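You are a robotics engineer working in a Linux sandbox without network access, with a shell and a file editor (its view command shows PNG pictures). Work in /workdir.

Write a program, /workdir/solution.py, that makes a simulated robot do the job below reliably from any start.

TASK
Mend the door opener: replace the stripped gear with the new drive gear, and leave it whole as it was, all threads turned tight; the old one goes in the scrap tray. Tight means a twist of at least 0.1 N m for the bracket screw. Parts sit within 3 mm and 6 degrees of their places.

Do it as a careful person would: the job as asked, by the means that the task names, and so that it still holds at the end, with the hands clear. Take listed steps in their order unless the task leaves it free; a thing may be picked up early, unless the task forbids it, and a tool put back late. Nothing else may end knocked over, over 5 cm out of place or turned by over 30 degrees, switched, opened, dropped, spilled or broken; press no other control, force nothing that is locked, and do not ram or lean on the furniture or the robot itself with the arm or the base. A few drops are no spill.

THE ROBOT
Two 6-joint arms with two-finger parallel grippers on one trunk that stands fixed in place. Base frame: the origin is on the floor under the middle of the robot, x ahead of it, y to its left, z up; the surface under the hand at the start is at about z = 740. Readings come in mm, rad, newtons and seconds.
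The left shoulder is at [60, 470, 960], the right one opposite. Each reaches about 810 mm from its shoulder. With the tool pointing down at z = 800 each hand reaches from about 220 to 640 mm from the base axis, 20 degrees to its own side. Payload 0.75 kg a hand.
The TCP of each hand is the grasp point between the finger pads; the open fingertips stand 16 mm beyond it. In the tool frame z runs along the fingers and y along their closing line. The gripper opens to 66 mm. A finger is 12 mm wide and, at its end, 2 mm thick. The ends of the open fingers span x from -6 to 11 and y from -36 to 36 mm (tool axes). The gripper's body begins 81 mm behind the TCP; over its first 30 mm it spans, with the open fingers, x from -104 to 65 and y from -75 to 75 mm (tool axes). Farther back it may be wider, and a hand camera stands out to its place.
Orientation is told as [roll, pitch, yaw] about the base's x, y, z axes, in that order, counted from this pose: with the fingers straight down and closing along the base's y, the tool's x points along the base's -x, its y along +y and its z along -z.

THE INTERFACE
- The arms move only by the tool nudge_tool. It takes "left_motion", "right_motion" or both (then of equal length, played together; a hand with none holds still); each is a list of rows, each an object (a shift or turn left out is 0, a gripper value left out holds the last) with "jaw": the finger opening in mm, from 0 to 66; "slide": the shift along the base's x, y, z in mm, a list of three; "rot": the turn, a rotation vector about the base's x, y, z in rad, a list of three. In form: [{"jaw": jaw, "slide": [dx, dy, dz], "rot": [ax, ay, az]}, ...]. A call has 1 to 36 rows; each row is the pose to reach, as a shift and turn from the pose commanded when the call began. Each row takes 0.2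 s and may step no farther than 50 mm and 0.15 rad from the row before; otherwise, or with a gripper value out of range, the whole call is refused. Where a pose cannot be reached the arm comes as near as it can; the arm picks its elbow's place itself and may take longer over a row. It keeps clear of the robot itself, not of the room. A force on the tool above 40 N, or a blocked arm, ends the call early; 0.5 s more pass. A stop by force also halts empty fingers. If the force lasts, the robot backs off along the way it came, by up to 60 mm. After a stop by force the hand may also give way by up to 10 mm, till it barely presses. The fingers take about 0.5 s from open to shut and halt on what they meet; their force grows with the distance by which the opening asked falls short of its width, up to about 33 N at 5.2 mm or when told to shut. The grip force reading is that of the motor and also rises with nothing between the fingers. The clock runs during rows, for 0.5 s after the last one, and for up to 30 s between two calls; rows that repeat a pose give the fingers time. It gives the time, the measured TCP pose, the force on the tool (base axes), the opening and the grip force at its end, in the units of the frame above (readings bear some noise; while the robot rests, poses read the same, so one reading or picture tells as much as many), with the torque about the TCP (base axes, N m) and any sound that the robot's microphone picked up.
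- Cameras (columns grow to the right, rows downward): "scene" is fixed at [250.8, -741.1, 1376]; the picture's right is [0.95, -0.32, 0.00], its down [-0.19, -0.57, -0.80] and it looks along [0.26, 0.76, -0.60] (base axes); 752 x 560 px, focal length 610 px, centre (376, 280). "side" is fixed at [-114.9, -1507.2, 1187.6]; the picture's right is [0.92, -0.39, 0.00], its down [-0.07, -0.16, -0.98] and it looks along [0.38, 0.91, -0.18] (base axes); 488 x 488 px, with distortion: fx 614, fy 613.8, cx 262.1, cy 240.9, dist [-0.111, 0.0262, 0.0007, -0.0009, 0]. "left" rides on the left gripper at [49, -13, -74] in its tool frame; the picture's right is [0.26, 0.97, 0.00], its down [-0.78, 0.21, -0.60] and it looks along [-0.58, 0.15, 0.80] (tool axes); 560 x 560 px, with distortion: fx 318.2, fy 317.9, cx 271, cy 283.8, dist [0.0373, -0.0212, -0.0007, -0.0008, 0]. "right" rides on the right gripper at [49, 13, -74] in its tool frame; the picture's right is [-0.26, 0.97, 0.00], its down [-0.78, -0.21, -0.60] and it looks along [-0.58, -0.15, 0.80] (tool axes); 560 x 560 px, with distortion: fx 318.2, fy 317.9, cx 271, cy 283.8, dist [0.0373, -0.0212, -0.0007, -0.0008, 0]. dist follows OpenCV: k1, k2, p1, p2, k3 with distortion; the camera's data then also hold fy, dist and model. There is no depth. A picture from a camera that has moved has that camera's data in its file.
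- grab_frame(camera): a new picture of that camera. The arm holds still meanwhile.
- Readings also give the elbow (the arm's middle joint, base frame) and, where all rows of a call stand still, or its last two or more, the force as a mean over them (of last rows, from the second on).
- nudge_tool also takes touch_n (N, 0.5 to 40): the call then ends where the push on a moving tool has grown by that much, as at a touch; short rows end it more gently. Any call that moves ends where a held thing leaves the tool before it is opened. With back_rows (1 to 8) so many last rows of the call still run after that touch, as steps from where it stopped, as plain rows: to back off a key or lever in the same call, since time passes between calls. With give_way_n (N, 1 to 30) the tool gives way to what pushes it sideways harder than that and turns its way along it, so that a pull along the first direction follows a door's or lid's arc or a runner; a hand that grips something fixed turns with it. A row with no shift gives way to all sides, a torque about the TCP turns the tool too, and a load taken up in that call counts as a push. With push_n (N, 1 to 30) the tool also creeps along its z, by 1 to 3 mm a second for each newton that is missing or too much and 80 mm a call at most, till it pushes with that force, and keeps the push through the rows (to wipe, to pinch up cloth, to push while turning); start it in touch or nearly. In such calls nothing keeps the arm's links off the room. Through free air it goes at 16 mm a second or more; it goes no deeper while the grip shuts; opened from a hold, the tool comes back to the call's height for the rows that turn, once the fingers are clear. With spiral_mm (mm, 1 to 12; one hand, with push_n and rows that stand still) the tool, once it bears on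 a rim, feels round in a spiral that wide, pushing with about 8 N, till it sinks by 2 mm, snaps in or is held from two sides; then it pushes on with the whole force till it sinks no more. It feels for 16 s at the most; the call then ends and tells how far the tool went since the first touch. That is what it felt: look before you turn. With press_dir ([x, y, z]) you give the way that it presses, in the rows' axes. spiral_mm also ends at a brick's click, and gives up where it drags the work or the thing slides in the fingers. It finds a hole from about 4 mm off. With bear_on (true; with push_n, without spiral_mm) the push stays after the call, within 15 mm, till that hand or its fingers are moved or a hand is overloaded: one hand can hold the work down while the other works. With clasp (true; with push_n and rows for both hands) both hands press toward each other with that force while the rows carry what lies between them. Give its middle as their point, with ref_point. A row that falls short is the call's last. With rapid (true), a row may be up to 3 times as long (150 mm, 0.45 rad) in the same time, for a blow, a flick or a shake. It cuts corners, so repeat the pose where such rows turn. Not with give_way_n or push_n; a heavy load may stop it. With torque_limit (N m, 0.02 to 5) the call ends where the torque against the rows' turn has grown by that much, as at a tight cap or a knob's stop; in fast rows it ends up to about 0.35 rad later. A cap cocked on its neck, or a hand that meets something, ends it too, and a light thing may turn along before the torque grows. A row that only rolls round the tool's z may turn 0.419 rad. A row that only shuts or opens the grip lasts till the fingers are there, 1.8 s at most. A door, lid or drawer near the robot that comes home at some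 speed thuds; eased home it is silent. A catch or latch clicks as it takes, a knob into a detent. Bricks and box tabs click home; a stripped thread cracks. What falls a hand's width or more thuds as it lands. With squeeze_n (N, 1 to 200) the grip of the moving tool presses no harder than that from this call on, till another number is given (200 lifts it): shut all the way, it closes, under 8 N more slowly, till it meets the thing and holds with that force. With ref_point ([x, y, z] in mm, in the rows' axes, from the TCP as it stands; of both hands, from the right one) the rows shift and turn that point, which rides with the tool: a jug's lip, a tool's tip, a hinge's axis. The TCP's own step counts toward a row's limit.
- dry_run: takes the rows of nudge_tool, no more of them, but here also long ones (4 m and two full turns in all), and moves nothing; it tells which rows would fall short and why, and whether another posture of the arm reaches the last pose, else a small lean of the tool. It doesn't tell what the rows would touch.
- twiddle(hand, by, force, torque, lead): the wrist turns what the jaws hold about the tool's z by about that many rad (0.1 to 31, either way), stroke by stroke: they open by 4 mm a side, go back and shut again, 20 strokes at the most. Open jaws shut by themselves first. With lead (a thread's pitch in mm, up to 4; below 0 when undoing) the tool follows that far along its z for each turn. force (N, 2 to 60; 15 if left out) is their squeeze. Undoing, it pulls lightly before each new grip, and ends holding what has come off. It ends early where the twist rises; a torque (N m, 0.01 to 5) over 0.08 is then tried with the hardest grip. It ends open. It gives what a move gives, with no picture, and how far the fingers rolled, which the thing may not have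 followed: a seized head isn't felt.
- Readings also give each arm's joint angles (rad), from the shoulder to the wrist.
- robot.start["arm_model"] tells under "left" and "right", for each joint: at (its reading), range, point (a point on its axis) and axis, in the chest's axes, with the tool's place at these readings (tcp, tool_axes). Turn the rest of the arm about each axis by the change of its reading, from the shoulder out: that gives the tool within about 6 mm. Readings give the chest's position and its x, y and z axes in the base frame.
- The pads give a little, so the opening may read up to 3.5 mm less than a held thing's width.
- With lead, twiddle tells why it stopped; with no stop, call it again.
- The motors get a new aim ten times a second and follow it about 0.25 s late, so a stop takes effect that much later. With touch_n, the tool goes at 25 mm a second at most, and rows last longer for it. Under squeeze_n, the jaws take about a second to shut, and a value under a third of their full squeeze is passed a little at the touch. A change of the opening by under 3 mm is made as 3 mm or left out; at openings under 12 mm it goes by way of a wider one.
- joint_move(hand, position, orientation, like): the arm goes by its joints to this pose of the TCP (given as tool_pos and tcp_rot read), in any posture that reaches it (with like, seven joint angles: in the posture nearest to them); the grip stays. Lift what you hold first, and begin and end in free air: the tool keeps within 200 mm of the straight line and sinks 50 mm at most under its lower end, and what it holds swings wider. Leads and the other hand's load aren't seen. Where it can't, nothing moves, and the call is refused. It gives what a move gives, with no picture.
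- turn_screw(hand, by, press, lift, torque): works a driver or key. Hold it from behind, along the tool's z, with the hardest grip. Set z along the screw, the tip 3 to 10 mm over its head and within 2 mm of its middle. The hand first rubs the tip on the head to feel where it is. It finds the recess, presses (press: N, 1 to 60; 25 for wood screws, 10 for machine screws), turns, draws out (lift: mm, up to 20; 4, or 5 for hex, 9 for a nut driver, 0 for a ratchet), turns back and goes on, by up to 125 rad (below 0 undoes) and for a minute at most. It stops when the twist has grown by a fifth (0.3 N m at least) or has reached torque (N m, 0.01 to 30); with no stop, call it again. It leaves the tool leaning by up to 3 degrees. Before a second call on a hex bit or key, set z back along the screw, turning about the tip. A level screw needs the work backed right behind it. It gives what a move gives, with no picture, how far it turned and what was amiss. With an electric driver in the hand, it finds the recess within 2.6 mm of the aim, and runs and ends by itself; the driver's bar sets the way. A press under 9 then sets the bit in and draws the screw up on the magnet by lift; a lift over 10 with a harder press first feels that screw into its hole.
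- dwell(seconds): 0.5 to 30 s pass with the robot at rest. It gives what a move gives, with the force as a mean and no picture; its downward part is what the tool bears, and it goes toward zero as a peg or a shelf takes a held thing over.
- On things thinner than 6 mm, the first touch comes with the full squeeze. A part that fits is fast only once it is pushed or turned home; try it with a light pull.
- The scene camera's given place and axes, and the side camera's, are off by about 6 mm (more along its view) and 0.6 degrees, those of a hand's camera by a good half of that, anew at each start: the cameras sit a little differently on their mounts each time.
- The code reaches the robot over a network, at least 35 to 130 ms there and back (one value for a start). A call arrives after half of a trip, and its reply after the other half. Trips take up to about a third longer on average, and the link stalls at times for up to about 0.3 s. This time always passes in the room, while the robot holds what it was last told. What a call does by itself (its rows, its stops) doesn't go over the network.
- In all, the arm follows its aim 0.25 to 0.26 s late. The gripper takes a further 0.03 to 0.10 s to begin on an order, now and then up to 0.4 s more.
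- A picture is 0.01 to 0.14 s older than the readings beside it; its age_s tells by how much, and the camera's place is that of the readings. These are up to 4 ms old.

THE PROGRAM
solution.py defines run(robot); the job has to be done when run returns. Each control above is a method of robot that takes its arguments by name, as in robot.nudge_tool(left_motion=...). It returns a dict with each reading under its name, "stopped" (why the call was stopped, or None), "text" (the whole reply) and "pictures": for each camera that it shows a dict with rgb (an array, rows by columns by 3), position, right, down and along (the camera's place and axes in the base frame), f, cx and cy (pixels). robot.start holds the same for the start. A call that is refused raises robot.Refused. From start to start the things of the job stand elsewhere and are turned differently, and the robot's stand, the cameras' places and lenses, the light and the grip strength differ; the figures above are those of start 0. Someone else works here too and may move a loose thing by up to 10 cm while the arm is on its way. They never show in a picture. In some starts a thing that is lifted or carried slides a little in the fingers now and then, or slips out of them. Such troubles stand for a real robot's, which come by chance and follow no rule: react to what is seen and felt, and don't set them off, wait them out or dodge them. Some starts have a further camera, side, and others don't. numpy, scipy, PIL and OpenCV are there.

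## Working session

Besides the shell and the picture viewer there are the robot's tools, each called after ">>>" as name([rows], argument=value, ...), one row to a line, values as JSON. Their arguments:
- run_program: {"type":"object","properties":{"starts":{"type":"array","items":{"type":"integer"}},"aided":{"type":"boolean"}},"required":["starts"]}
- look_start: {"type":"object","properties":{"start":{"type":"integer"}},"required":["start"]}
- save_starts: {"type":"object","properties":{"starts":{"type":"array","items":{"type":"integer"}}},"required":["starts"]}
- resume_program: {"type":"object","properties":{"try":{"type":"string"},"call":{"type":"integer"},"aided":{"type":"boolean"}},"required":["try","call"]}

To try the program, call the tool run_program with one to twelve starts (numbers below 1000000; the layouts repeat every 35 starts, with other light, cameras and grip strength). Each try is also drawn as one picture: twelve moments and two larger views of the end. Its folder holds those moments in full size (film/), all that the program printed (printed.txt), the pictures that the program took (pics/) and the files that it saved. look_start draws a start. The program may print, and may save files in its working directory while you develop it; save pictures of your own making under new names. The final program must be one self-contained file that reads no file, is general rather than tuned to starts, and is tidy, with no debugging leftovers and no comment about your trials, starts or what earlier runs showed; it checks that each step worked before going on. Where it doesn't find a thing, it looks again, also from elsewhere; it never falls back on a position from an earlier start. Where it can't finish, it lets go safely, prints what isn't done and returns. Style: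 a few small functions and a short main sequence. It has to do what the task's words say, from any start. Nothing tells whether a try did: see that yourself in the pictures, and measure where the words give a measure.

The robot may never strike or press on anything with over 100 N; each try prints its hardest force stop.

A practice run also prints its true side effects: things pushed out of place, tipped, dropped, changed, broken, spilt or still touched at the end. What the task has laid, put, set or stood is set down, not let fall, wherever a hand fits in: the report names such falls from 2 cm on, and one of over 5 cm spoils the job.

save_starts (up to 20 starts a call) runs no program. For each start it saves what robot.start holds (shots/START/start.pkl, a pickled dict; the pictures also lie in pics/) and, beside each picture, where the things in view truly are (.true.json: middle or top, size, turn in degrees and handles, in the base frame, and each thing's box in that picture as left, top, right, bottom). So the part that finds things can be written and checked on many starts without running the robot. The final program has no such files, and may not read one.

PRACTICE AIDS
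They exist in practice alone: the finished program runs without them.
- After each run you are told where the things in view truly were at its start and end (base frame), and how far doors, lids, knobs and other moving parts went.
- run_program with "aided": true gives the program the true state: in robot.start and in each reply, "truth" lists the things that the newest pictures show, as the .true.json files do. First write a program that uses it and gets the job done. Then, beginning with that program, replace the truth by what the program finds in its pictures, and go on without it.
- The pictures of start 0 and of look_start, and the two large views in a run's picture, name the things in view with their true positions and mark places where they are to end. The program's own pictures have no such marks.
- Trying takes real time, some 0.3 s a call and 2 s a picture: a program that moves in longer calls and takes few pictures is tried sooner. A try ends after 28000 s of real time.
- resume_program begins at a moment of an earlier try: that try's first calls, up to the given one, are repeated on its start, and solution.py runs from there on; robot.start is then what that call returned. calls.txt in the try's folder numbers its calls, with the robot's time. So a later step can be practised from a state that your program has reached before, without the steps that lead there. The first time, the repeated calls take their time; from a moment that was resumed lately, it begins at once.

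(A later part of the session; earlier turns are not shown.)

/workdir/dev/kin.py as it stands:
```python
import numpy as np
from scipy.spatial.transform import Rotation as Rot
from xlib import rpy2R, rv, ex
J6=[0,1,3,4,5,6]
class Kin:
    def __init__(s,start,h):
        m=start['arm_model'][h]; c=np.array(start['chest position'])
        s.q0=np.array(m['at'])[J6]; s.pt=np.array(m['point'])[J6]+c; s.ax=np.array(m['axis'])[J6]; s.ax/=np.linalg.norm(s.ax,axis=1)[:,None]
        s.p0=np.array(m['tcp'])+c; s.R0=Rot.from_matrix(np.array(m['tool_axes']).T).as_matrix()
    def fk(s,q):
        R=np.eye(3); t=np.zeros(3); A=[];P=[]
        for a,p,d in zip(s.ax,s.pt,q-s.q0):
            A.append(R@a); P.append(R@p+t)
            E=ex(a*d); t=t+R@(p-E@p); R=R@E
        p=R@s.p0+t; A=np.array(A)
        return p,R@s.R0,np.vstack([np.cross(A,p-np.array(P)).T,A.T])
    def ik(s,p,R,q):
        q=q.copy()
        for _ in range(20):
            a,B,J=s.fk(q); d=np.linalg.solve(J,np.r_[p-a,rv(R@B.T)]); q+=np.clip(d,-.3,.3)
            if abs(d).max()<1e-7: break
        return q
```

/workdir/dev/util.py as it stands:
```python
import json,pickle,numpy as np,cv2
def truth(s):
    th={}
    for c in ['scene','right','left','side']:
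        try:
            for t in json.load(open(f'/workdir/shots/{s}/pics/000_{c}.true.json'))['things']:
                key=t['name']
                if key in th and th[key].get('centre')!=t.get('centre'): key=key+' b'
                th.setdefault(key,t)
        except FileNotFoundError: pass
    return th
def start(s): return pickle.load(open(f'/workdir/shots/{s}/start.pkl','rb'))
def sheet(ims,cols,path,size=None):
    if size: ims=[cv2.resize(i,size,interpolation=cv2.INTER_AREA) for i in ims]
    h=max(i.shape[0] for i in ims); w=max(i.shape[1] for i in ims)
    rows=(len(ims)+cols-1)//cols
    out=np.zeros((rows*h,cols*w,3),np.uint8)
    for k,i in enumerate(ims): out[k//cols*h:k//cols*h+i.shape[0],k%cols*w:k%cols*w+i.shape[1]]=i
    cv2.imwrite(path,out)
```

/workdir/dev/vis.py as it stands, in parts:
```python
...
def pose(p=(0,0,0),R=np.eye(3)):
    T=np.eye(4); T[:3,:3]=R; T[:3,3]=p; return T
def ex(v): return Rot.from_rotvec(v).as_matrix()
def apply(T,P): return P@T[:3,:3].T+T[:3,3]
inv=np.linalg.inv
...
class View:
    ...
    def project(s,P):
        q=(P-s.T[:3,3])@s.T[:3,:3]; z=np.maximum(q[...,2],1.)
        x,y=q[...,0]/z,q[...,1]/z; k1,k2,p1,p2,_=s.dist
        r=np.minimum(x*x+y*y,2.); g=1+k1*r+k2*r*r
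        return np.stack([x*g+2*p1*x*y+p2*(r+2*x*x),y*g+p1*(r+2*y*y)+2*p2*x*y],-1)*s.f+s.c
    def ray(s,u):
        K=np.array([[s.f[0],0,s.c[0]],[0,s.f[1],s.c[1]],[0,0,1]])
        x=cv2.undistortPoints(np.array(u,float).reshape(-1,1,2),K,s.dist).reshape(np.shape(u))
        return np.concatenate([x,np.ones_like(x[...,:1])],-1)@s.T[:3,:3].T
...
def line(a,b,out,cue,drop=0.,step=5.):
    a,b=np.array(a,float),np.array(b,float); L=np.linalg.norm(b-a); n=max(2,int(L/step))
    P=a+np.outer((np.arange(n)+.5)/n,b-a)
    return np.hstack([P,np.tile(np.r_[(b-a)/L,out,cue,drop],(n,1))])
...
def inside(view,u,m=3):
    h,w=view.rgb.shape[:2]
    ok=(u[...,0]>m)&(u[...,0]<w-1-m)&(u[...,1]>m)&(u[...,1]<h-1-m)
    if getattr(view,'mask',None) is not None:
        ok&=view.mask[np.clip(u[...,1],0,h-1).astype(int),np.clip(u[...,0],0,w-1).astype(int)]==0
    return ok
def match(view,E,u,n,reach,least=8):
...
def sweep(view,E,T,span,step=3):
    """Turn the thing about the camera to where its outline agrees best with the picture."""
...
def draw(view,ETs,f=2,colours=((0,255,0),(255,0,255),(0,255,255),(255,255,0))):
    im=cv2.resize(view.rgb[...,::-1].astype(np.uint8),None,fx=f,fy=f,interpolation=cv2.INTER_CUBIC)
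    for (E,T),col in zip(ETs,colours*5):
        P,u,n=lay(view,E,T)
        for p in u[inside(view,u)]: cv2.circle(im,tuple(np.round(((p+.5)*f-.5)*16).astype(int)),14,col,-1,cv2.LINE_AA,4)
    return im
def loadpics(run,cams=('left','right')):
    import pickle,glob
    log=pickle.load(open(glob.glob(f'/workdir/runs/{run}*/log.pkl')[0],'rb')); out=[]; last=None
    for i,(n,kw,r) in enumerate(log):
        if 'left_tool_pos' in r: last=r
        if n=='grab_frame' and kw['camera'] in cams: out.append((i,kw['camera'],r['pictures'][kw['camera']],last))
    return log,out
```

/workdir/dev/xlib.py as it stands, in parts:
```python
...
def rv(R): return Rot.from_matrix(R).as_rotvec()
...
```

```bash
cd /workdir/dev; cat > k1.py <<'E'
from util import *
from vis import *
from kin import *
from scipy.optimize import least_squares
np.set_printoptions(precision=2,suppress=True,linewidth=200)
F=pickle.load(open('fits.pkl','rb'))
for run,s,h in (('003',5,'right'),('005_start13',13,'right'),('005_start13',13,'left'),('005_start24',24,'right'),('005_start24',24,'left')):
    K=Kin(start(s),h); D=[f for f in F if f[0]==run and f[2]==h and f[7]>.66 and (run,f[1]) not in (('005_start24',46),('005_start24',48))]
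    def res(v,show=False):
        out=[]
        for _,i,_,T0,T,Tt,q,_,Tc in D:
            q=np.array(q)[J6]; a,B,J=K.fk(q); 
            g=J[2]/500
            p,R,_=K.fk(q+v[:6]+np.r_[0,v[12]*g[1],v[13]*g[2],0,v[14]*g[4],0])
            pred=pose(p,R)@inv(pose(a,B))@Tt@pose(v[6:9],ex(v[9:12]))
            seen=T0@inv(T)@Tt
            r=np.r_[seen[:3,3]-pred[:3,3],np.degrees(rv(seen[:3,:3]@pred[:3,:3].T))]
            if show: print('   ',i,r,q)
            out+=list(r/[.5,.5,.5,.1,.1,.1])
        return np.r_[out,v/([.04]*6+[3]*3+[.006]*3+[.03]*3)]
    o=least_squares(res,np.zeros(15),loss='soft_l1')
    print(run,h,'dq',np.degrees(o.x[:6]),'cam',o.x[6:9],np.degrees(o.x[9:12]),'sag',np.degrees(o.x[12:])); res(o.x,True)
E
python3 k1.py
```

```text
003 right dq [-0.89  1.33 -2.17  0.31  3.35  0.91] cam [  2.88  -1.74 -11.73] [-0.07  0.05  0.01] sag [-0.39  0.26 -0.17]
    3 [ 0.73 -0.09 -0.07 -0.01  0.02  0.01] [0.9  0.74 0.73 0.   1.67 0.89]
    8 [ 0.59  0.11 -0.09 -0.04  0.09 -0.02] [ 0.91  0.76  0.89 -0.    1.49  0.9 ]
    11 [-0.28  0.05 -0.25 -0.06 -0.09 -0.05] [0.9  0.78 0.97 0.   1.4  0.9 ]
    14 [-0.34  0.05  0.13  0.01  0.03 -0.  ] [0.9  0.79 0.95 0.   1.41 0.09]
    17 [-0.01 -0.42  0.08  0.11  0.03 -0.  ] [ 0.9   0.79  0.97  0.    1.39 -0.68]
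    23 [-0.14  0.27  0.35 -0.07 -0.03  0.07] [ 0.89  0.81  0.85  0.05  1.5  -3.06]
    26 [-0.13  0.02  0.06 -0.05  0.03  0.02] [ 0.89  0.81  0.85  0.04  1.51 -3.06]
    29 [ 0.15 -0.48  0.3   0.27 -0.   -0.12] [ 0.89  0.81  0.85  0.04  1.5  -3.06]
    31 [ 0.    0.17 -0.04  0.03 -0.01 -0.  ] [ 0.89  0.81  0.85  0.04  1.5  -3.06]
    33 [-0.09  0.05 -0.06  0.03 -0.05  0.  ] [ 0.89  0.81  0.85  0.04  1.5  -3.06]
    35 [ 0.06  0.27 -0.26 -0.07 -0.    0.07] [ 0.89  0.81  0.85  0.04  1.5  -3.06]
005_start13 right dq [-1.69 -0.58 -0.63  4.25  0.99 -0.81] cam [ 3.43 -0.93 -1.13] [ 0.07  0.24 -0.02] sag [-0.61 -1.02  0.11]
    3 [-0.14  0.    0.51  0.08  0.01  0.02] [ 1.1   0.92  0.26 -0.01  1.97  1.09]
    5 [-0.68 -0.1   0.22 -0.   -0.03  0.  ] [ 1.13  0.74  0.87 -0.    1.55  1.13]
    7 [-0.16  0.42  0.11 -0.13 -0.04 -0.04] [1.09 0.74 0.91 0.03 1.47 0.39]
    9 [ 0.49 -0.12 -0.27  0.03  0.11  0.04] [ 1.04  0.76  1.    0.02  1.38 -0.45]
    11 [ 0.07 -0.43 -0.3   0.04 -0.02  0.04] [ 1.02  0.83  0.95 -0.01  1.38  0.31]
    13 [ 0.32  0.07 -0.09 -0.04 -0.08  0.05] [ 1.02  0.83  0.94 -0.02  1.38  1.02]
    15 [ 0.28  0.1   0.19 -0.06  0.06 -0.06] [ 1.02  0.83  0.86 -0.01  1.48  1.82]
    17 [-0.1   0.17 -0.07 -0.08 -0.09  0.05] [ 1.03  0.81  0.84 -0.03  1.51  2.6 ]
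    19 [-0.31 -0.21 -0.1   0.04 -0.06  0.03] [ 1.09  0.94  0.5  -0.03  1.69  3.06]
    21 [ 0.71 -0.99 -0.53  0.22  0.38 -0.04] [1.14 0.85 0.75 0.02 1.57 2.35]
    23 [-1.12  0.12  0.16  0.02  0.03 -0.16] [ 1.33  0.74  1.19 -0.38  1.17  1.46]
005_start13 left dq [-0.27 -2.43  1.84  2.68 -2.01  0.6 ] cam [-1.02 -2.54  0.91] [-0.06  0.03 -0.01] sag [-1.77  0.94  0.06]
    46 [-1.66 -0.5   0.25 -0.   -0.2  -0.06] [ 1.    0.37  1.27 -0.    1.5   1.  ]
    48 [-0.58 -1.09 -0.33  0.11  0.   -0.02] [ 1.    0.28  1.62 -0.    1.26  1.  ]
    50 [-0.33 -0.82 -0.17  0.04  0.05  0.04] [0.94 0.32 1.65 0.02 1.16 0.23]
    52 [ 0.17 -0.01 -0.5  -0.07 -0.01  0.03] [ 0.92  0.39  1.59  0.01  1.18 -0.59]
    54 [ 0.06 -0.07 -0.2   0.07 -0.09  0.04] [ 0.89  0.45  1.55 -0.01  1.16  0.18]
    56 [ 0.42  0.12 -0.28 -0.03 -0.05  0.04] [ 0.89  0.45  1.54 -0.02  1.15  0.9 ]
    58 [ 0.34  0.23 -0.07 -0.04  0.06  0.05] [ 0.89  0.45  1.52 -0.01  1.21  1.69]
    60 [-0.31  0.18 -0.01 -0.04 -0.11 -0.05] [ 0.89  0.43  1.51 -0.03  1.21  2.48]
    62 [ 0.15  0.38  0.89  0.05  0.06 -0.02] [0.74 0.18 1.68 0.04 1.28 1.53]
    64 [-0.03  1.4   0.64 -0.18  0.03 -0.02] [0.73 0.18 1.71 0.02 1.26 0.73]
    66 [ 0.09  0.82  0.23 -0.01  0.07 -0.03] [ 0.74  0.18  1.71  0.03  1.27 -0.48]
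005_start24 right dq [-0.54 -0.64  1.23  1.98 -1.05  0.35] cam [-3.89  0.33  0.33] [0.11 0.15 0.01] sag [-0.01  0.38 -0.25]
    3 [-0.97 -1.   -0.05  0.25 -0.16  0.08] [ 0.96  0.63  0.84 -0.    1.68  0.96]
    5 [-0.46  1.42  0.75 -0.18 -0.08 -0.02] [ 0.95  0.48  1.31 -0.    1.36  0.95]
    7 [-0.04  0.33  0.44 -0.02 -0.04 -0.01] [0.9  0.52 1.33 0.03 1.29 0.2 ]
    9 [ 0.71 -0.02 -0.3  -0.    0.13  0.01] [ 0.85  0.56  1.35  0.02  1.24 -0.66]
    11 [ 0.13 -0.27 -0.12  0.03  0.05  0.03] [ 0.84  0.63  1.32 -0.01  1.2   0.13]
    13 [ 0.04 -0.37 -0.02  0.01 -0.09  0.03] [ 0.84  0.63  1.31 -0.02  1.21  0.85]
    15 [ 0.33 -0.03 -0.1  -0.02  0.05 -0.09] [ 0.83  0.62  1.24 -0.01  1.32  1.63]
    17 [-0.1   0.04 -0.01 -0.09 -0.08  0.  ] [ 0.84  0.59  1.23 -0.04  1.33  2.42]
    19 [-0.42 -0.42 -0.44  0.07 -0.11  0.06] [ 0.93  0.63  1.07 -0.03  1.43  3.06]
    21 [ 0.54 -0.46 -0.4   0.23  0.36 -0.06] [0.96 0.57 1.24 0.02 1.35 2.17]
    23 [-1.43  1.41  0.31 -0.17  0.07 -0.12] [ 1.16  0.48  1.66 -0.43  0.9   1.4 ]
005_start24 left dq [ 1.97  3.37 -3.25 -6.91  2.86  0.47] cam [  4.37   0.26 -11.02] [-0.06 -0.01 -0.01] sag [ 0.63  0.72 -0.12]
    50 [ 0.25  0.68  0.02 -0.    0.2   0.09] [0.97 0.7  0.99 0.04 1.43 0.27]
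    52 [ 0.32 -0.55 -0.02  0.01  0.08  0.06] [ 0.95  0.81  0.86  0.01  1.49 -0.55]
    54 [ 0.62 -0.77  0.17  0.05 -0.04  0.08] [ 0.93  0.87  0.79 -0.01  1.49  0.22]
    56 [ 0.53 -0.45  0.54 -0.02  0.02 -0.07] [ 0.93  0.88  0.78 -0.02  1.5   0.93]
    58 [ 0.05 -0.42  0.28  0.03  0.01  0.01] [ 0.93  0.88  0.74 -0.02  1.54  1.73]
    60 [ 0.15 -0.74 -0.54  0.16  0.08  0.01] [ 0.93  0.88  0.73 -0.02  1.55  2.5 ]
    64 [-1.98  3.56 -0.3  -0.49 -0.07 -0.18] [0.82 0.54 1.15 0.03 1.46 0.81]
    66 [-1.91  0.05 -0.11  0.14 -0.15 -0.04] [ 0.81  0.54  1.13  0.04  1.49 -0.39]
```

```bash
cd /workdir/dev; cat > f1.py <<'E'
from util import *
from vis import *
from xlib import rpy2R
np.set_printoptions(precision=2,suppress=True,linewidth=200)
DARK=-np.ones(3)/3
# s=+1: finger on the camera's side
G=dict(xa=5.6,xb=-4.,y0=.2,n2x=-12,n2y=0,f2x=-12,f2y=0,n3x=12,n3y=15,f3x=12,f3y=15,n3a=1.,f3a=1.)
def model(g,gap,side):
    E=[]
    for s,k in ((1,'n'),(-1,'f')):
        m=s*side; P=lambda x,y,z:(x,m*(gap/2+y),z)
        E.append(line(P(g['xa']-1,g['y0'],16),P(g['xb']+1,g['y0'],16),(0,-m,0),DARK,0,.51))
        a,b=np.array(P(g['xb'],g['y0'],16)),np.array(P(g[k+'2x'],g[k+'2y'],-24))
        E.append(np.vstack([line(a+(b-a)*t,a+(b-a)*(t+.04),(0,-m,0),DARK,0,9) for t in np.arange(.06,.9,.06)]))
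        a,b=np.array(P(g['xa'],g[k+'3a'],16)),np.array(P(g[k+'3x'],g[k+'3y'],-4))
        E.append(np.vstack([line(a+(b-a)*t,a+(b-a)*(t+.04),(1,0,0.5),DARK,0,9) for t in np.arange(.1,.8,.08)]))
    return np.vstack(E)
def mount(h):
    s=1 if h=='right' else -1
    C=np.array([[-.256*s,.967,0],[-.776,-.205*s,-.597],[-.577,-.153*s,.802]]).T
    return pose((48.8,13.2*s,-73.5),Rot.from_matrix(C).as_matrix())
if __name__=='__main__':
    from scipy.optimize import least_squares
    v=View(start(5)['pictures']['right']); v.T=pose((0,-2.1,-7.5))@mount('right')
    def tri(m,o):  # two image lines at two gaps -> point at z
        out=[]
        for g,(a,b) in o:
            n=np.cross(v.ray(a),v.ray(b)); out.append((n,n@(v.T[:3,3]-[0,m*g/2,0])))
        return lambda z:np.linalg.solve([out[0][0],out[1][0],[0,0,1]],[out[0][1],out[1][1],z])
    f2=tri(-1,[(66,((189.5,262),(176,338))),(40,((223.5,254),(214.5,338)))]); n2=tri(1,[(66,((376.7,219),(439,338))),(40,((337.5,230),(383,338)))])
    f3=tri(-1,[(66,((178.5,240),(120,269))),(40,((214,231),(128,282)))]); n3=tri(1,[(66,((375.3,191),(459,198))),(40,((333.5,201.5),(459,220)))])
    print(f2(16),f2(-24),n2(16),n2(-24),f3(16),f3(-4),n3(16),n3(-4))
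E
python3 f1.py
```

```text
[-4.51 -0.36 16.  ] [-19.08  -4.42 -24.  ] [-3.75 -0.09 16.  ] [-20.68   4.42 -24.  ] [ 4.65 -2.02 16.  ] [11.55 -2.39 -4.  ] [ 5.4  -0.03 16.  ] [ 8.67 11.07 -4.  ]
```

```bash
cd /workdir/dev; cat > f2.py <<'E'
from f1 import *
G=dict(xa=5.6,xb=-4.,y0=.2,n2x=-20,n2y=4.4,f2x=-20,f2y=4.4,n3x=8.7,n3y=11,f3x=8.7,f3y=11,n3a=.5,f3a=.5)
def measure(v,E,T,reach):
    P,u,n=lay(v,E,T); off,w=match(v,E,u,n,reach,4); return P,u+off[:,None]*n,n,w*inside(v,u)
groups=[]
for run in ('005_start13','005_start24','003'):
    log,pics=loadpics(run)
    for h in ('left','right'):
        vs=[]
        for i,c,pic,last in pics:
            if c==h and (last[h+'_finger_gap']<65 or len(vs)<3) and last[h+'_finger_gap']>5:
                v=View(pic); v.T=mount(h); vs.append((v,last[h+'_finger_gap']))
        if vs: groups.append([run,h,vs,None])
def acquire(v,gap,h):
    E=model(G,gap,1 if h=='right' else -1); T=sweep(v,E,np.eye(4),30,2)
    T=pose(apply(T,np.array([0,0,10.]))-[0,0,10])
    return fit(v,E,np.eye(4),(0,0,10),[5]*3+[.006]*3,(10,8,6,4,3,2),T,4)
for g in groups: g[3]=acquire(*g[2][0],g[1])[0]
keys=[k for k in G if k!='xa']
for it in range(8):
    H=np.eye(len(keys))*.05;b=np.zeros(len(keys));rr=[]
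    for g in groups:
        run,h,vs,T=g; s=1 if h=='right' else -1
        As=[];Js=[];rs=[]
        for v,gap in vs:
            E=model(G,gap,s); P,goal,n,w=measure(v,E,T,6 if it<4 else 3); X=apply(T,P); u=v.project(X); r=np.sum((goal-u)*n,1)
            A=[]
            for k in keys:
                gg=dict(G);gg[k]+=.001; A.append(np.sum((lay(v,model(gg,gap,s),T)[1]-u)*n,1)*1000)
            gr=np.stack([np.sum((v.project(X+e*.1)-u)*n,1)*10 for e in np.eye(3)],1); J=np.hstack([gr,np.cross(X,gr)])
            W=np.sqrt(w/(1+(r/(3 if it<4 else 1))**2)**2); As.append(np.array(A).T*W[:,None]); Js.append(J*W[:,None]); rs.append(r*W); rr+=list(r[w>0])
        pr=np.diag([.1,.1,.1,100,100,100.]); x0=np.r_[T[:3,3],Rot.from_matrix(T[:3,:3]).as_rotvec()]
        A=np.vstack(As+[np.zeros((6,len(keys)))]);J=np.vstack(Js+[pr]);r=np.concatenate(rs+[-pr@x0])
        g.append((A,J,r)); Q=np.linalg.qr(J)[0]; A_=A-Q@(Q.T@A); H+=A_.T@A_; b+=A_.T@r
    dx=np.linalg.solve(H,b)
    for k,x in zip(keys,dx): G[k]+=x
    for g in groups:
        A,J,r=g.pop(); d=np.linalg.lstsq(J,r-A@dx,rcond=None)[0]; g[3]=pose(d[:3],ex(d[3:]))@g[3]
print({k:round(float(x),2) for k,x in G.items()},np.median(np.abs(rr)))
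for g in groups: print(g[0],g[1],g[3][:3,3],np.degrees(Rot.from_matrix(g[3][:3,:3]).as_rotvec()))
out=[];ims=[]
for s in range(35):
    st=start(s); row=[]
    for h in ('left','right'):
        v=View(st['pictures'][h]); v.T=mount(h); T,q,C=acquire(v,66,h); row+=[*T[:3,3],*np.degrees(Rot.from_matrix(T[:3,:3]).as_rotvec()),q]
        if s<3: ims.append(draw(v,[(model(G,66,1 if h=='right' else -1),T)],1))
    out.append(row); print(s,np.array(row))
print(np.mean(out,0),np.std(out,0))
sheet(ims,3,'a.png')
E
python3 f2.py
```

```text
{'xa': 5.6, 'xb': -4.51, 'y0': -0.06, 'n2x': -18.94, 'n2y': 3.9, 'f2x': -19.38, 'f2y': 4.29, 'n3x': 9.63, 'n3y': 10.3, 'f3x': 9.5, 'f3y': 10.39, 'n3a': 1.61, 'f3a': 1.0} 0.11894127399840225
005_start13 left [ 4.49  2.09 -0.9 ] [-0.02  0.03  0.02]
005_start13 right [-0.18  1.61  0.14] [ 0.09 -0.07  0.42]
005_start24 left [ 2.77 -2.74  1.21] [1.71 0.2  1.74]
005_start24 right [7.07 0.37 0.08] [ 0.09 -0.14  0.14]
003 right [-0.02  2.17  7.29] [0.07 0.12 0.19]
0 [ 4.53 -1.63 -1.91  0.06  0.05  0.02  1.    5.88  1.79 -0.06  0.11 -0.09 -0.1   1.  ]
1 [ 4.51 -5.1   6.    0.43  0.03 -0.61  0.61  7.   -1.71  1.48  0.23 -0.03 -0.51  0.77]
2 [-1.29 -0.41  2.38 -0.11 -0.05 -0.02  1.   -1.47  0.75  7.56  0.05  0.08  0.04  1.  ]
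3 [ 0.15  0.29  0.72 -0.17 -0.09  0.08  0.97 -0.36 -3.54  4.48  0.07 -0.05  0.13  1.  ]
4 [ 1.94  0.83 -1.73 -0.18 -0.03 -0.2   0.99  2.52  7.04  3.83  0.   -0.02 -0.21  1.  ]
5 [ 6.74 -0.74 -3.42 -0.13 -0.03 -0.12  0.94 -0.01  2.09  7.18 -0.03  0.05  0.04  1.  ]
6 [ 0.53 -0.71 -2.71 -0.04  0.08 -0.    1.    5.77  2.34  0.31  0.22  0.1  -0.09  1.  ]
7 [-0.09 -4.6   2.22  0.   -0.02  0.04  1.    3.65 -2.17  2.52 -0.01 -0.06  0.18  0.99]
8 [ 0.78  1.12  3.54 -0.04 -0.01  0.03  0.98  5.48  4.28 -0.59 -0.01 -0.04  0.4   1.  ]
9 [ 0.77 -1.19  0.62 -0.04 -0.08 -0.09  0.98  2.76 -1.87  5.15  0.02  0.02  0.16  0.99]
10 [ 5.72 -1.52  3.29 -0.16 -0.01  0.34  0.52 -5.08  2.15  5.29 -0.05 -0.11  0.08  0.97]
11 [ 0.31  2.77  0.3  -0.16  0.06  0.12  1.   -1.41 -0.3   3.66  0.04  0.06  0.03  0.98]
12 [ 3.27  3.45  2.93 -0.   -0.06 -0.1   1.    6.94 -0.74 -4.13  0.1  -0.08 -0.18  1.  ]
13 [ 4.5   2.08 -0.91 -0.   -0.05  0.    0.98 -0.13  1.54  0.01 -0.07 -0.05  0.27  1.  ]
14 [ 1.13 -0.34  2.49  0.08 -0.09 -0.12  0.98 -0.79 -2.62 -1.12  0.2   0.04 -0.04  1.  ]
15 [-3.37  2.42  5.25 -0.18  0.06  0.09  0.98  4.69  2.74  3.8  -0.07 -0.02  0.14  1.  ]
16 [ 5.   -0.59 -2.78 -0.25 -0.04  0.04  0.95  0.31  4.17  6.15  0.09 -0.03  0.05  1.  ]
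17 [ 4.97 -6.4  -4.54 -0.04 -0.    0.12  1.    7.78  3.76 -2.93  0.12 -0.04 -0.1   1.  ]
18 [ 3.61 -2.13 -5.01 -0.15  0.05 -0.02  0.94  4.2   2.54 -1.59  0.34  0.03 -0.13  0.98]
19 [ 5.09 -0.48  0.09 -0.34 -0.    0.29  0.99  9.94  0.9  -3.22 -0.22  0.07  0.29  0.99]
20 [ 9.66  3.81 -1.2   0.09 -0.03 -0.23  0.59  3.97 -0.   -0.94 -0.04 -0.03  0.12  0.92]
21 [ 5.41 -0.86 -1.74 -0.17  0.11  0.05  1.    2.81  0.71 -0.49 -0.12 -0.02  0.3   1.  ]
22 [ 2.53  0.61  0.17 -0.08 -0.04  0.09  1.    5.63 -0.86 -3.67  0.02 -0.08  0.23  1.  ]
23 [ 2.42  0.59 -4.21 -0.02 -0.09 -0.    0.98  3.75  1.   -2.13 -0.07 -0.05  0.13  1.  ]
24 [-0.56 -1.24  7.58  0.1   0.05 -0.25  0.98  7.17  0.32 -0.04  0.01 -0.11  0.02  1.  ]
25 [ 4.36 -1.25  1.12  0.14 -0.11 -0.1   1.   -0.84  0.59  5.32 -0.03 -0.08  0.09  1.  ]
26 [ 2.49 -3.16  0.2  -0.07 -0.01  0.1   1.    3.52 -2.21  5.64 -0.14  0.07  0.03  1.  ]
27 [-0.7  -0.06  4.57  0.13 -0.04 -0.08  0.98 -3.79  5.27  4.74  0.05  0.13 -0.05  0.99]
28 [ 4.65 -0.34  4.61  0.1  -0.09 -0.05  1.    1.57  2.57 -2.35  0.    0.07 -0.34  0.99]
29 [ 2.52 -3.47 -0.22 -0.04 -0.07 -0.03  0.98  1.65  2.12  2.62  0.16 -0.02 -0.33  1.  ]
30 [ 4.15  2.07  0.38 -0.2  -0.11  0.46  0.75  4.18 -1.61  0.63 -0.16  0.02  0.09  1.  ]
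31 [-1.21 -1.21  5.03  0.05  0.08 -0.17  1.    1.91 -0.92  5.13  0.03  0.03  0.03  1.  ]
32 [ 3.91 -1.81 -3.89 -0.1  -0.06  0.19  1.    3.97 -0.62 -0.89  0.1  -0.11  0.24  1.  ]
33 [ 4.17 -0.55  3.54 -0.07 -0.05 -0.01  0.99  1.93 -1.63  2.03  0.02 -0.02 -0.03  0.43]
34 [ 1.52  0.18 -1.86 -0.37  0.13  0.27  0.56  5.92 -2.15  2.06  0.07 -0.01  0.11  0.99]
[ 2.69 -0.56  0.6  -0.06 -0.02  0.    0.93  2.89  0.73  1.58  0.03 -0.01  0.03  0.97] [2.66 2.22 3.21 0.15 0.06 0.19 0.14 3.34 2.42 3.27 0.11 0.06 0.19 0.1 ]
```

```bash
cd /workdir/dev; cat > core.py <<'E'
import pickle
import cv2
import numpy as np
from numpy.linalg import inv, norm
from scipy.spatial.transform import Rotation
np.set_printoptions(precision=2, suppress=True, linewidth=200)

DOWN = np.diag([-1., 1., -1.])
BLUE, RED, WOOD = np.array([-1., 0, 1]), np.array([1., -1, 0]), np.array([.8, .4, -.7])
LIGHT = np.ones(3) / 3
UP = np.array([0., 0, 1])


def turn(v):
    return Rotation.from_rotvec(v).as_matrix()


def turn_of(R):
    return Rotation.from_matrix(R).as_rotvec()


def pose(p=(0, 0, 0), R=np.eye(3)):
    T = np.eye(4)
    T[:3, :3], T[:3, 3] = R, p
    return T


def apply(T, P):
    return np.asarray(P, float) @ T[:3, :3].T + T[:3, 3]


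def gap_to(A, B):
    """Shift and turn that take pose A to pose B."""
    return np.r_[B[:3, 3] - A[:3, 3], turn_of(B[:3, :3] @ A[:3, :3].T)]


def moved(T, d):
    return pose(T[:3, 3] + d[:3], turn(d[3:]) @ T[:3, :3])


def raised(T, dz):
    return pose(UP * dz) @ T


class View:
    def __init__(self, pic, T=None):
        self.rgb = np.asarray(pic['rgb'], np.float32)
        self.img = cv2.GaussianBlur(self.rgb, (0, 0), 0.8)
        self.f = np.array([pic['f'], pic.get('fy', pic['f'])])
        self.c = np.array([pic['cx'], pic['cy']]) - 0.5
        self.dist = np.array(pic.get('dist', np.zeros(5)), float)
        axes = turn(turn_of(np.array([pic['right'], pic['down'], pic['along']]).T))
        self.T = pose(pic['position'], axes) if T is None else T
        self.hidden = np.zeros(self.rgb.shape[:2], np.uint8)

    def project(self, P):
        q = (P - self.T[:3, 3]) @ self.T[:3, :3]
        x, y = np.moveaxis(q[..., :2] / np.maximum(q[..., 2:], 1.), -1, 0)
        k1, k2, p1, p2, _ = self.dist
        r = np.minimum(x * x + y * y, 2.)
        g = 1 + k1 * r + k2 * r * r
        return self.c + self.f * np.stack([x * g + 2 * p1 * x * y + p2 * (r + 2 * x * x),
                                           y * g + 2 * p2 * x * y + p1 * (r + 2 * y * y)], -1)

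    def ray(self, u):
        K = np.array([[self.f[0], 0, self.c[0]], [0, self.f[1], self.c[1]], [0, 0, 1]])
        x = cv2.undistortPoints(np.array(u, float).reshape(-1, 1, 2), K, self.dist).reshape(np.shape(u))
        return np.concatenate([x, np.ones_like(x[..., :1])], -1) @ self.T[:3, :3].T

    def on_plane(self, u, z):
        d = self.ray(u)
        return self.T[:3, 3] + d * (z - self.T[2, 3]) / d[..., 2:]

    def colour(self, u):
        m = np.asarray(u, np.float32).reshape(-1, u.shape[-2], 2)
        return cv2.remap(self.img, m[..., 0], m[..., 1], cv2.INTER_LINEAR,
                         borderMode=cv2.BORDER_REPLICATE).reshape(*u.shape[:-1], 3)

    def shows(self, u):
        h, w = self.hidden.shape
        x, y = np.clip(u[..., 0], 0, w - 1).astype(int), np.clip(u[..., 1], 0, h - 1).astype(int)
        return (x > 3) & (x < w - 4) & (y > 3) & (y < h - 4) & (self.hidden[y, x] == 0)

    def hide(self, P, margin=4):
        hull = cv2.convexHull(np.clip(self.project(P), -3000, 3000).astype(np.int32))
        cv2.fillConvexPoly(self.hidden, hull, 1)
        cv2.polylines(self.hidden, [hull], True, 1, 2 * margin + 1)


def line(a, b, out, cue, drop=0., step=5.):
    a, b = np.array(a, float), np.array(b, float)
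    n = max(2, int(norm(b - a) / step))
    return np.hstack([a + np.outer((np.arange(n) + .5) / n, b - a),
                      np.tile(np.r_[(b - a) / norm(b - a), out, cue, drop], (n, 1))])


def ring(r, z, cue, drop=0., n=24, at=(0, 0)):
    a = np.arange(n) * 2 * np.pi / n
    out = np.stack([np.cos(a), np.sin(a), 0 * a], 1)
    return np.hstack([out * r + [*at, z], np.cross(UP, out), out, np.tile(np.r_[cue, drop], (n, 1))])


def box(x0, x1, y0, y1, z, cue, drop=0., step=5.):
    return np.vstack([line((x, y0, z), (x, y1, z), (s, 0, 0), cue, drop, step) for x, s in ((x0, -1), (x1, 1))]
                     + [line((x0, y, z), (x1, y, z), (0, s, 0), cue, drop, step) for y, s in ((y0, -1), (y1, 1))])


def placed(E, T):
    return np.hstack([apply(T, E[:, :3]), E[:, 3:6] @ T[:3, :3].T, E[:, 6:9] @ T[:3, :3].T, E[:, 9:]])


def lay(view, E, T):
    P = E[:, :3].copy()
    P[:, 2] -= E[:, 12] * (np.sum((apply(inv(T), view.T[:3, 3]) - P) * E[:, 6:9], 1) > 0)
    u, along, out = (view.project(apply(T, P + d)) for d in (0, E[:, 3:6] * .1, E[:, 6:9] * .1))
    n = (along - u)[:, ::-1] * [1, -1]
    n *= (np.sign(np.sum(n * (out - u), 1)) / (norm(n, axis=1) + 1e-9))[:, None]
    return P, u, n


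def match(view, E, u, n, reach, least):
    d = np.arange(-reach - 2, reach + 2.01, .5)
    probe = u[:, None] + d[:, None] * n[:, None]
    side = (n[:, ::-1] * [1, -1])[:, None]
    c = sum(np.einsum('ndk,nk->nd', view.colour(probe + k * side), E[:, 9:12]) for k in (-1.5, 0, 1.5)) / 3
    s, d = (c[:, :-6] - c[:, 6:]) * view.shows(probe[:, 3:-3]), d[3:-3]
    a, b, c, d = s[:, :-2], s[:, 1:-1], s[:, 2:], d[1:-1]
    peak = (b >= a) & (b >= c) & (a > 0) & (c > 0) & (b > least)
    best = np.arange(len(s)), np.argmax(peak * b * np.exp(-.35 * (d / reach) ** 2), 1)
    a, b, c = a[best], b[best], c[best]
    return d[best[1]] + .25 * (a - c) / np.minimum(a - 2 * b + c, -1e-6), peak[best] * np.minimum(b / (3 * least), 1)


def fit(view, E, T0, pivot, cov, first=None, reaches=(10, 7, 5, 3, 2, 2), least=7):
    T = T0 if first is None else first
    local, prior = apply(inv(T0), pivot), inv(cov)
    for reach in reaches:
        P, u, n = lay(view, E, T)
        seen = view.shows(u)
        if seen.sum() < 6:
            return T0, 0., cov
        P, u, n = P[seen], u[seen], n[seen]
        off, w = match(view, E[seen], u, n, reach, least)
        goal = u + off[:, None] * n
        for scale in (reach / 2, reach / 3, reach / 4):
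            X, c = apply(T, P), apply(T, local)
            u = view.project(X)
            r = np.sum((goal - u) * n, 1)
            g = np.stack([np.sum((view.project(X + e * .1) - u) * n, 1) * 10 for e in np.eye(3)], 1)
            J, W = np.hstack([g, np.cross(X - c, g)]), .5 * w / (1 + (r / max(scale, .6)) ** 2) ** 2
            H = J.T @ (J * W[:, None]) + prior
            d = np.linalg.solve(H, J.T @ (W * r) - prior @ np.r_[c - pivot, gap_to(T0, T)[3:]])
            T = pose(c + d[:3], turn(d[3:])) @ pose(-c) @ T
    crowd = ((n @ n.T) ** 8).sum(1) + 10
    return T, np.average((w > 0) & (abs(r) < 1.2), weights=1 / crowd), inv(H)


def sweep(view, E, T, span, step=3, count=3):
    """The likeliest poses among those that T gives when it is swung about the camera."""
    _, u, n = lay(view, E, T)
    seen = view.shows(u)
    if seen.sum() < 6:
        return [T]
    g = np.arange(-span, span + 1, step)
    shifts = np.stack(np.meshgrid(g, g), -1).reshape(-1, 1, 2)
    at = u + shifts
    s = np.einsum('snk,nk->sn', view.colour(at - 4 * n) - view.colour(at + 4 * n), E[:, 9:12])
    score = (np.clip(s, -15, 40) * view.shows(at) / (((n @ n.T) ** 8 * seen).sum(1) + 10)).sum(1)
    mid, eye, poses = u[seen].mean(0), view.T[:3, 3], []
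    for _ in range(count):
        best = shifts[np.argmax(score), 0]
        score[norm(shifts[:, 0] - best, axis=1) < 9] = -np.inf
        a, b = view.ray(mid), view.ray(mid + best)
        poses.append(pose(eye, turn(np.cross(a, b) / norm(a) / norm(b))) @ pose(-eye) @ T)
    return poses


def spread(*sigma):
    return np.diag(np.square(np.array(sigma, float)))


PLATE = np.vstack([
    line((-60.3, -90, 758), (-60.3, 200, 758), (-1, 0, 0), BLUE, 2),
    line((-60, -90.1, 758), (105, -90.1, 758), (0, -1, 0), BLUE, 2, 4),
    line((-60, 200.9, 758), (105, 200.9, 758), (0, 1, 0), BLUE, 2, 4),
    line((105.1, -90, 788.7), (105.1, 120, 788.7), (1, 0, 0), BLUE),
    line((-75.5, -105, 753), (-75.5, 216, 753), (-1, 0, 0), WOOD, 0, 6),
    line((-75, -105.4, 753), (119, -105.4, 753), (0, -1, 0), WOOD, 0, 6),
    line((-75, 216.3, 753), (119, 216.3, 753), (0, 1, 0), WOOD, 0, 6)])
BRACKET = np.vstack([line((-20, s * 72, 815.5), (20, s * 72, 815.5), (0, s, 0), BLUE, 3.5, 2) for s in (-1, 1)]
                    + [line((t * 20, s * 44, 815.5), (t * 20, s * 70, 815.5), (t, 0, 0), BLUE, 3.5, 2)
                       for s in (-1, 1) for t in (-1, 1)])
HEADS = np.vstack([ring(5.4, 818.3, -BLUE, 0, 12, (0, s * 58)) for s in (-1, 1)])
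CAP = ring(11.45, 859, RED, 17)


def finger_outline(gap):
    E = []
    for s in (-1, 1):
        near, far = np.array([8.9, s * (gap / 2 + 1.3), 16]), np.array([-1.2, s * gap / 2, 16])
        back, flank = np.array([-14.7, s * 4.1, -40]), np.array([4., s * 9.05, -20])
        E += [line(far + [1, 0, 0], far + [9, 0, 0], (0, -s, 0), -LIGHT, 0, .5),
              line(far + .05 * back, far + .9 * back, (0, -s, 0), -LIGHT, 0, 2.5),
              line(near + .1 * flank, near + .8 * flank, (1, 0, .5), -LIGHT, 0, 1.6)]
    return np.vstack(E)


def finger_bulk(gap, s):
    return np.array([(x, s * (gap / 2 + y), z) for x, y, z in
                     ((-1.2, 0, 16), (8.9, 0, 16), (8.9, 1.5, 16), (-27, 7, -55), (17, 7, -55), (18, 24, -30), (-20, 40, -45))])


class Robot:
    """Keeps the newest readings."""
    def __init__(self, robot):
        self.robot, self.now, self.log, self.notes = robot, robot.start, [('start', {}, robot.start)], []

    def call(self, name, **kw):
        reply = getattr(self.robot, name)(**kw)
        if 'left_tool_pos' in reply:
            self.now = reply
        self.log.append((name, kw, reply))
        return reply

    def picture(self, camera):
        return self.call('grab_frame', camera=camera)['pictures'][camera]


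class Arm:
    JOINTS = [0, 1, 3, 4, 5, 6]
    PLAY = np.array([.003, .012, .004, .001, .003, .003])

    def __init__(self, bot, name, start):
        self.bot, self.name = bot, name
        model, chest = start['arm_model'][name], np.array(start['chest position'])
        self.q0, self.limits = np.array(model['at'])[self.JOINTS], np.array(model['range'])[self.JOINTS]
        self.points, axes = np.array(model['point'])[self.JOINTS] + chest, np.array(model['axis'])[self.JOINTS]
        self.axes = axes / norm(axes, axis=1)[:, None]
        self.T0 = pose(model['tcp'] + chest, turn(turn_of(np.array(model['tool_axes']).T)))
        self.shoulder = self.points[1]
        self.mount = inv(self.reading(start)) @ View(start['pictures'][name]).T
        self.bias, self.doubt = np.zeros(9), spread(.02, .04, .04, .06, .05, .02, 10, 10, 4)
        self.lag, self.seen_at = np.zeros(6), self.joints()

    def get(self, key):
        return np.array(self.bot.now[f'{self.name}_{key}'])

    def joints(self):
        return self.get('joint angles')[self.JOINTS]

    def reading(self, reply=None):
        reply = reply or self.bot.now
        return pose(reply[self.name + '_tool_pos'],
                    Rotation.from_euler('xyz', reply[self.name + '_tcp_rot']).as_matrix() @ DOWN)

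    def forward(self, q):
        T, axes, points = np.eye(4), [], []
        for a, p, E in zip(self.axes, self.points, turn(self.axes * (q - self.q0)[:, None])):
            axes.append(T[:3, :3] @ a)
            points.append(apply(T, p))
            T = T @ pose(p - E @ p, E)
        T = T @ self.T0
        return T, np.vstack([np.cross(axes, T[:3, 3] - points).T, np.transpose(axes)])

    def inverse(self, T, q):
        for _ in range(60):
            now, J = self.forward(q)
            d = np.linalg.solve(J, gap_to(now, T))
            q = q + d / max(1., abs(d).max() / .3)
            q[2] = max(q[2], .05)
            if abs(d).max() < 1e-5:
                return q
        return None

    def true(self):
        q = self.joints()
        return pose(self.bias[6:]) @ self.forward(q + self.bias[:6])[0] @ inv(self.forward(q)[0]) @ self.reading()

    def joints_for(self, T, guess=None):
        q = self.joints()
        rest = inv(self.forward(q)[0]) @ self.reading()
        out = self.inverse(pose(-self.bias[6:]) @ T @ inv(rest), (q if guess is None else guess) + self.bias[:6])
        return None if out is None else out - self.bias[:6]

    def view(self):
        view = View(self.bot.picture(self.name), self.true() @ self.mount)
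        for s in (-1, 1):
            view.hide(apply(self.true(), finger_bulk(self.get('finger_gap'), s)))
        return view

    def calibrate(self):
        view, E = View(self.bot.picture(self.name), self.mount), finger_outline(self.get('finger_gap'))
        tip = np.array([0, 0, 10.])
        T, good, _ = max((fit(view, E, np.eye(4), tip, spread(5, 5, 5, .005, .005, .005), pose(apply(T, tip) - tip), least=4)
                          for T in sweep(view, E, np.eye(4), 40, 2)), key=lambda f: f[1])
        print('calibrate', self.name, gap_to(np.eye(4), T), good)
        if good > .85:
            self.mount = inv(T) @ self.mount
        return good > .85

    def locate(self, E, where, view=None):
        """Correct the arm's bias from the outline E of a thing that is known to be at where."""
        view, q, tool = view or self.view(), self.joints(), self.true()
        drift = np.r_[np.full(6, .0005) + .012 * abs(q - self.seen_at)[[0, 1, 2, 2, 2, 5]] * [1, 1, 1, 1, 1, .2], .2, .2, .2]
        doubt = self.doubt + spread(*drift)
        H = np.hstack([self.forward(q + self.bias[:6])[1], np.eye(6)[:, :3]])
        S = H @ doubt @ H.T + spread(.1, .1, .1, .001, .001, .001)
        wide = np.sqrt(np.trace(S[:3, :3])) > 4
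        fits = [fit(view, E, where, tool[:3, 3], S, T) for T in (sweep(view, E, where, 60, 3, 4) if wide else []) + [where]]
        T, good, C = max(fits, key=lambda f: f[1])
        target = where @ inv(T) @ tool
        d = gap_to(tool, target)
        print('  locate', self.name, 'd', d[:3], np.degrees(d[3:]), 'good %.2f' % good, 'sd', np.sqrt(np.diag(C))[:3])
        if good < .45:
            return None
        K = doubt @ H.T @ inv(S)
        for _ in range(3):
            self.bias = self.bias + K @ gap_to(self.true(), target)
        self.doubt, self.seen_at = doubt - K @ (S - C) @ K.T, q
        view.T = self.true() @ self.mount
        self.bot.notes.append((len(self.bot.log) - 1, view.T, self.true()))
        return view

    def play(self, path, jaw=None, hold=1, **options):
        """Run the joint steps in path (rows, counted from the present command)."""
        q, before = self.joints(), self.reading()
        base = self.forward(q + self.lag)[0]
        rows = [gap_to(base, self.forward(q + self.lag + d)[0]) for d in path]
        rows = [dict(slide=r[:3].tolist(), rot=r[3:].tolist()) for r in rows + rows[-1:] * hold]
        for r in rows if jaw is not None else ():
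            r['jaw'] = jaw
        reply = self.bot.call('nudge_tool', **{self.name + '_motion': rows}, **options)
        went = self.joints() - q
        if abs(went).max() < .1:
            went = np.linalg.solve(self.forward(q + went / 2)[1], gap_to(before, self.reading()))
        lag = np.clip(self.lag + path[-1] - went, -self.PLAY, self.PLAY)
        self.lag = np.where(abs(went) > .004, np.sign(went) * self.PLAY, lag)
        return reply

    def go(self, T, speed=25., tilt_free=False, **options):
        q, now = self.joints(), self.true()
        d = gap_to(now, T)
        n = int(max(1, np.ceil(norm(d[:3]) / speed), np.ceil(norm(d[3:]) / .11)))
        share = np.arange(1, n + 1) / n
        if n > 1:
            share = np.r_[share[:-1], 1 - .3 / n, 1 - .08 / n, 1]
        path, guess, lag = [], q, self.lag
        for s in share:
            goal = self.joints_for(moved(now, d * s), guess)
            if goal is None:
                raise RuntimeError('out of reach')
            if tilt_free:
                J = self.forward(q + self.bias[:6])[1] * np.array([1, 1, 1, 60, 60, 60.])[:, None]
                goal = q + np.linalg.solve(J.T @ J + spread(0, 1e3, 0, 0, 0, 0), J.T @ J @ (goal - q))
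            lag = np.where(abs(goal - guess) > .0006, np.sign(goal - guess) * self.PLAY, lag)
            path.append(goal - q + lag - self.lag)
            guess = goal
        return self.play(path, **options)

    def settle(self, T, tolerance=.4, tries=6):
        for k in range(tries):
            d = gap_to(self.true(), T)
            print('    settle', k, d[:3], np.degrees(d[3:]), self.lag / self.PLAY)
            if norm(d[:3] * [1, 1, .5]) < tolerance and norm(d[3:]) < .015:
                break
            self.go(T, tilt_free=norm(d[:3] * [1, 1, .4]) < 3 and norm(d[3:]) < .012)

    def jaw(self, gap, rows=2, **options):
        return self.bot.call('nudge_tool', **{self.name + '_motion': [dict(jaw=gap)] * rows}, **options)

    def show(self, tag=''):
        T = self.true()
        print(tag, 't', self.bot.now['clock'], 'true', T[:3, 3], 'tilt', np.degrees(T[:2, 2]), 'F', self.get('ft_force'), 'M', self.get('moment'),
              'gap', self.get('finger_gap'), self.get('gripper_force'), 'stop', self.bot.now['stopped'])


def upright(p, yaw):
    return pose(p, turn(UP * yaw) @ DOWN)


def run(robot):
    bot = Robot(robot)
    try:
        main(bot)
    finally:
        pickle.dump(bot.log, open('log.pkl', 'wb'))
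        pickle.dump(bot.notes, open('notes.pkl', 'wb'))
E
cat > e4.py <<'E'
def main(bot):
    st = bot.robot.start
    L, R = Arm(bot, 'left', st), Arm(bot, 'right', st)
    c = np.array([400., -40, 0]); W = pose(c)
    E = np.vstack([PLATE, BRACKET, HEADS, CAP])
    L.go(upright([280, 330, 1030], 0))
    R.go(upright(c + [-20, 0, 980], 0))
    R.calibrate()
    R.locate(E, W)
    rng = np.random.default_rng(0)
    for k in range(10):
        T = upright(c + [0, 0, 905] + rng.uniform(-1, 1, 3) * [20, 40, 15], rng.uniform(-.3, 1.2))
        R.go(T); R.locate(E, W); R.settle(T); R.locate(E, W); R.show()
        for dz in (-10, -20):
            R.go(raised(T, dz), speed=5); d = gap_to(R.true(), raised(T, dz)); print('  down', d[:3], np.degrees(d[3:]))
E
cat core.py e4.py > ../solution.py
```

```text
(no output)
```

>>> run_program(starts=[5], aided=true)

```text
start 5: the program ran to its end; ended at 124 s after 110 calls; force stops 0; side effects: none; picture: runs/006_start5/film.png
truly, at the start (base frame, mm): new drive gear middle [399.0, 272.0, 755.0], turned -113.0 degrees; bearing bracket middle [400.0, -40.0, 818.0], turned -90.0 degrees; chain sprocket middle [400.0, -40.0, 833.0], turned -90.0 degrees; bracket screw middle [400.0, 18.0, 811.0], turned -90.0 degrees; bracket screw middle [400.0, -98.0, 811.0], turned -90.0 degrees; shaft cap middle [400.0, -40.0, 851.0], turned -90.0 degrees; stripped gear middle [400.0, -40.0, 789.0], turned -90.0 degrees; scrap tray inside top [538.0, -281.0, 744.0], turned -7.0 degrees; cross screwdriver middle [424.0, -335.0, 848.0], turned -105.0 degrees; screw block middle [418.0, -272.0, 775.0], turned -87.0 degrees; scrap tray middle [538.0, -281.0, 754.0], turned -97.0 degrees
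truly, at the end (base frame, mm): new drive gear middle [399.0, 272.0, 755.0], turned -113.0 degrees; bearing bracket middle [400.0, -40.0, 818.0], turned -90.0 degrees; chain sprocket middle [400.0, -40.0, 833.0], turned -90.0 degrees; bracket screw middle [400.0, 18.0, 811.0], turned -90.0 degrees; bracket screw middle [400.0, -98.0, 811.0], turned -90.0 degrees; shaft cap middle [400.0, -40.0, 851.0], turned -90.0 degrees; stripped gear middle [400.0, -40.0, 789.0], turned -90.0 degrees; scrap tray inside top [538.0, -281.0, 744.0], turned -7.0 degrees; screw block middle [418.0, -272.0, 775.0], turned -87.0 degrees; cross screwdriver middle [424.0, -335.0, 848.0], turned -105.0 degrees; scrap tray middle [538.0, -281.0, 754.0], turned -97.0 degrees; leaflet middle [774.0, -42.0, 873.0], turned -91.0 degrees
1.63  3.55] [ 0.02 -0.26  0.15] [-1. -1.  1.  1. -1. -1.]
    settle 2 [ 1.82 -0.93 -0.76] [ 0.13 -0.23 -0.04] [ 1.   -0.95 -1.   -1.    1.    1.  ]
    settle 3 [-0.47  0.29  1.51] [-0.07  0.01 -0.03] [-1.   -0.71  1.   -1.   -1.   -1.  ]
    settle 4 [ 1.11 -0.84 -2.61] [-0.06  0.01 -0.03] [ 0.23 -0.58 -1.   -1.    1.    0.42]
    settle 5 [-0.5  -1.23 -0.74] [-0.39  0.27 -0.04] [-1.   -0.54  1.   -1.   -1.   -0.95]
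  locate right d [ 0.12 -0.2   0.18] [-0.01 -0.   -0.01] good 0.87 sd [0.2  0.18 0.18]
 t 96.4 true [406.81 -29.03 914.79] tilt [-0.09 -0.16] F [1.  1.3 0.6] M [ 0.08 -0.01 -0.01] gap 66.0 0.1 stop None
  down [0.1  1.27 2.92] [0.11 0.07 0.01]
  down [ 0.29  1.46 -1.71] [ 0.24  0.05 -0.1 ]
  locate right d [-0.32  0.02  0.13] [ 0.03  0.04 -0.03] good 0.80 sd [0.21 0.21 0.2 ]
    settle 0 [1.29 0.02 4.54] [ 0.54 -0.29 -0.13] [ 1. -1.  1.  1.  1.  1.]
    settle 1 [-0.23 -2.17 -0.95] [0.02 0.02 0.08] [-1.  -1.  -1.   1.   1.  -0.2]
    settle 2 [0.27 0.89 0.53] [ 0.56 -0.27  0.39] [-1.   -0.77  1.    1.    1.   -1.  ]
    settle 3 [-0.61  0.42 -0.01] [ 0.32 -0.1  -0.19] [-0.78 -1.    1.    1.   -1.   -1.  ]
    settle 4 [-0.06 -1.72 -2.05] [-0.22  0.1   0.36] [ 0.51 -0.68  0.96  0.35 -1.    1.  ]
    settle 5 [-0.82  0.37  0.53] [-0.11 -0.01 -0.2 ] [-0.31 -0.5   1.   -1.   -1.   -1.  ]
  locate right d [-0.19  0.1  -0.24] [0.02 0.03 0.03] good 0.82 sd [0.2  0.2  0.19]
 t 108.0 true [384.91 -22.98 906.42] tilt [-0.15 -0.15] F [ 0.6  1.6 -3.3] M [ 0.21 -0.06 -0.02] gap 66.0 0.0 stop None
  down [-0.53 -1.19 -5.14] [-0.48  0.3  -0.23]
  down [ 0.45  0.29 -2.45] [-0.46  0.19 -0.2 ]
  locate right d [ 0.36 -0.14  0.32] [ 0.05 -0.06 -0.02] good 0.84 sd [0.22 0.2  0.19]
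    settle 0 [-3.16  0.68  1.26] [ 0.07 -0.02  0.57] [-1.  1. -1. -1.  1. -1.]
    settle 1 [-0.51 -0.42  4.5 ] [ 0.25 -0.33 -0.28] [ 1. -1.  1. -1. -1. -1.]
    settle 2 [ 0.89 -1.1  -5.86] [-0.03 -0.17 -0.24] [ 0.51 -1.   -1.   -1.    1.    1.  ]
    settle 3 [-0.02 -0.02  2.31] [ 0.48 -0.03  0.08] [-1. -1.  1. -1. -1.  1.]
    settle 4 [ 0.67 -0.52 -1.59] [ 0.15 -0.11  0.05] [-1. -1. -1.  1.  1. -1.]
    settle 5 [ 0.74 -0.54  2.09] [ 0.31 -0.25  0.07] [-1.   -1.    1.    0.59 -1.   -1.  ]
  locate right d [-0.06 -0.04 -0.07] [ 0.02  0.05 -0.03] good 0.85 sd [0.22 0.19 0.17]
 t 120.1 true [400.26  -9.09 922.2 ] tilt [-0.07 -0.05] F [-1.1 -2.8 -3.1] M [ 0.17 -0.09 -0.01] gap 66.0 0.0 stop None
  down [0.05 1.1  2.55] [ 0.4  -0.27  0.12]
  down [-0.51  0.45  1.93] [ 0.    0.03 -0.25]
```

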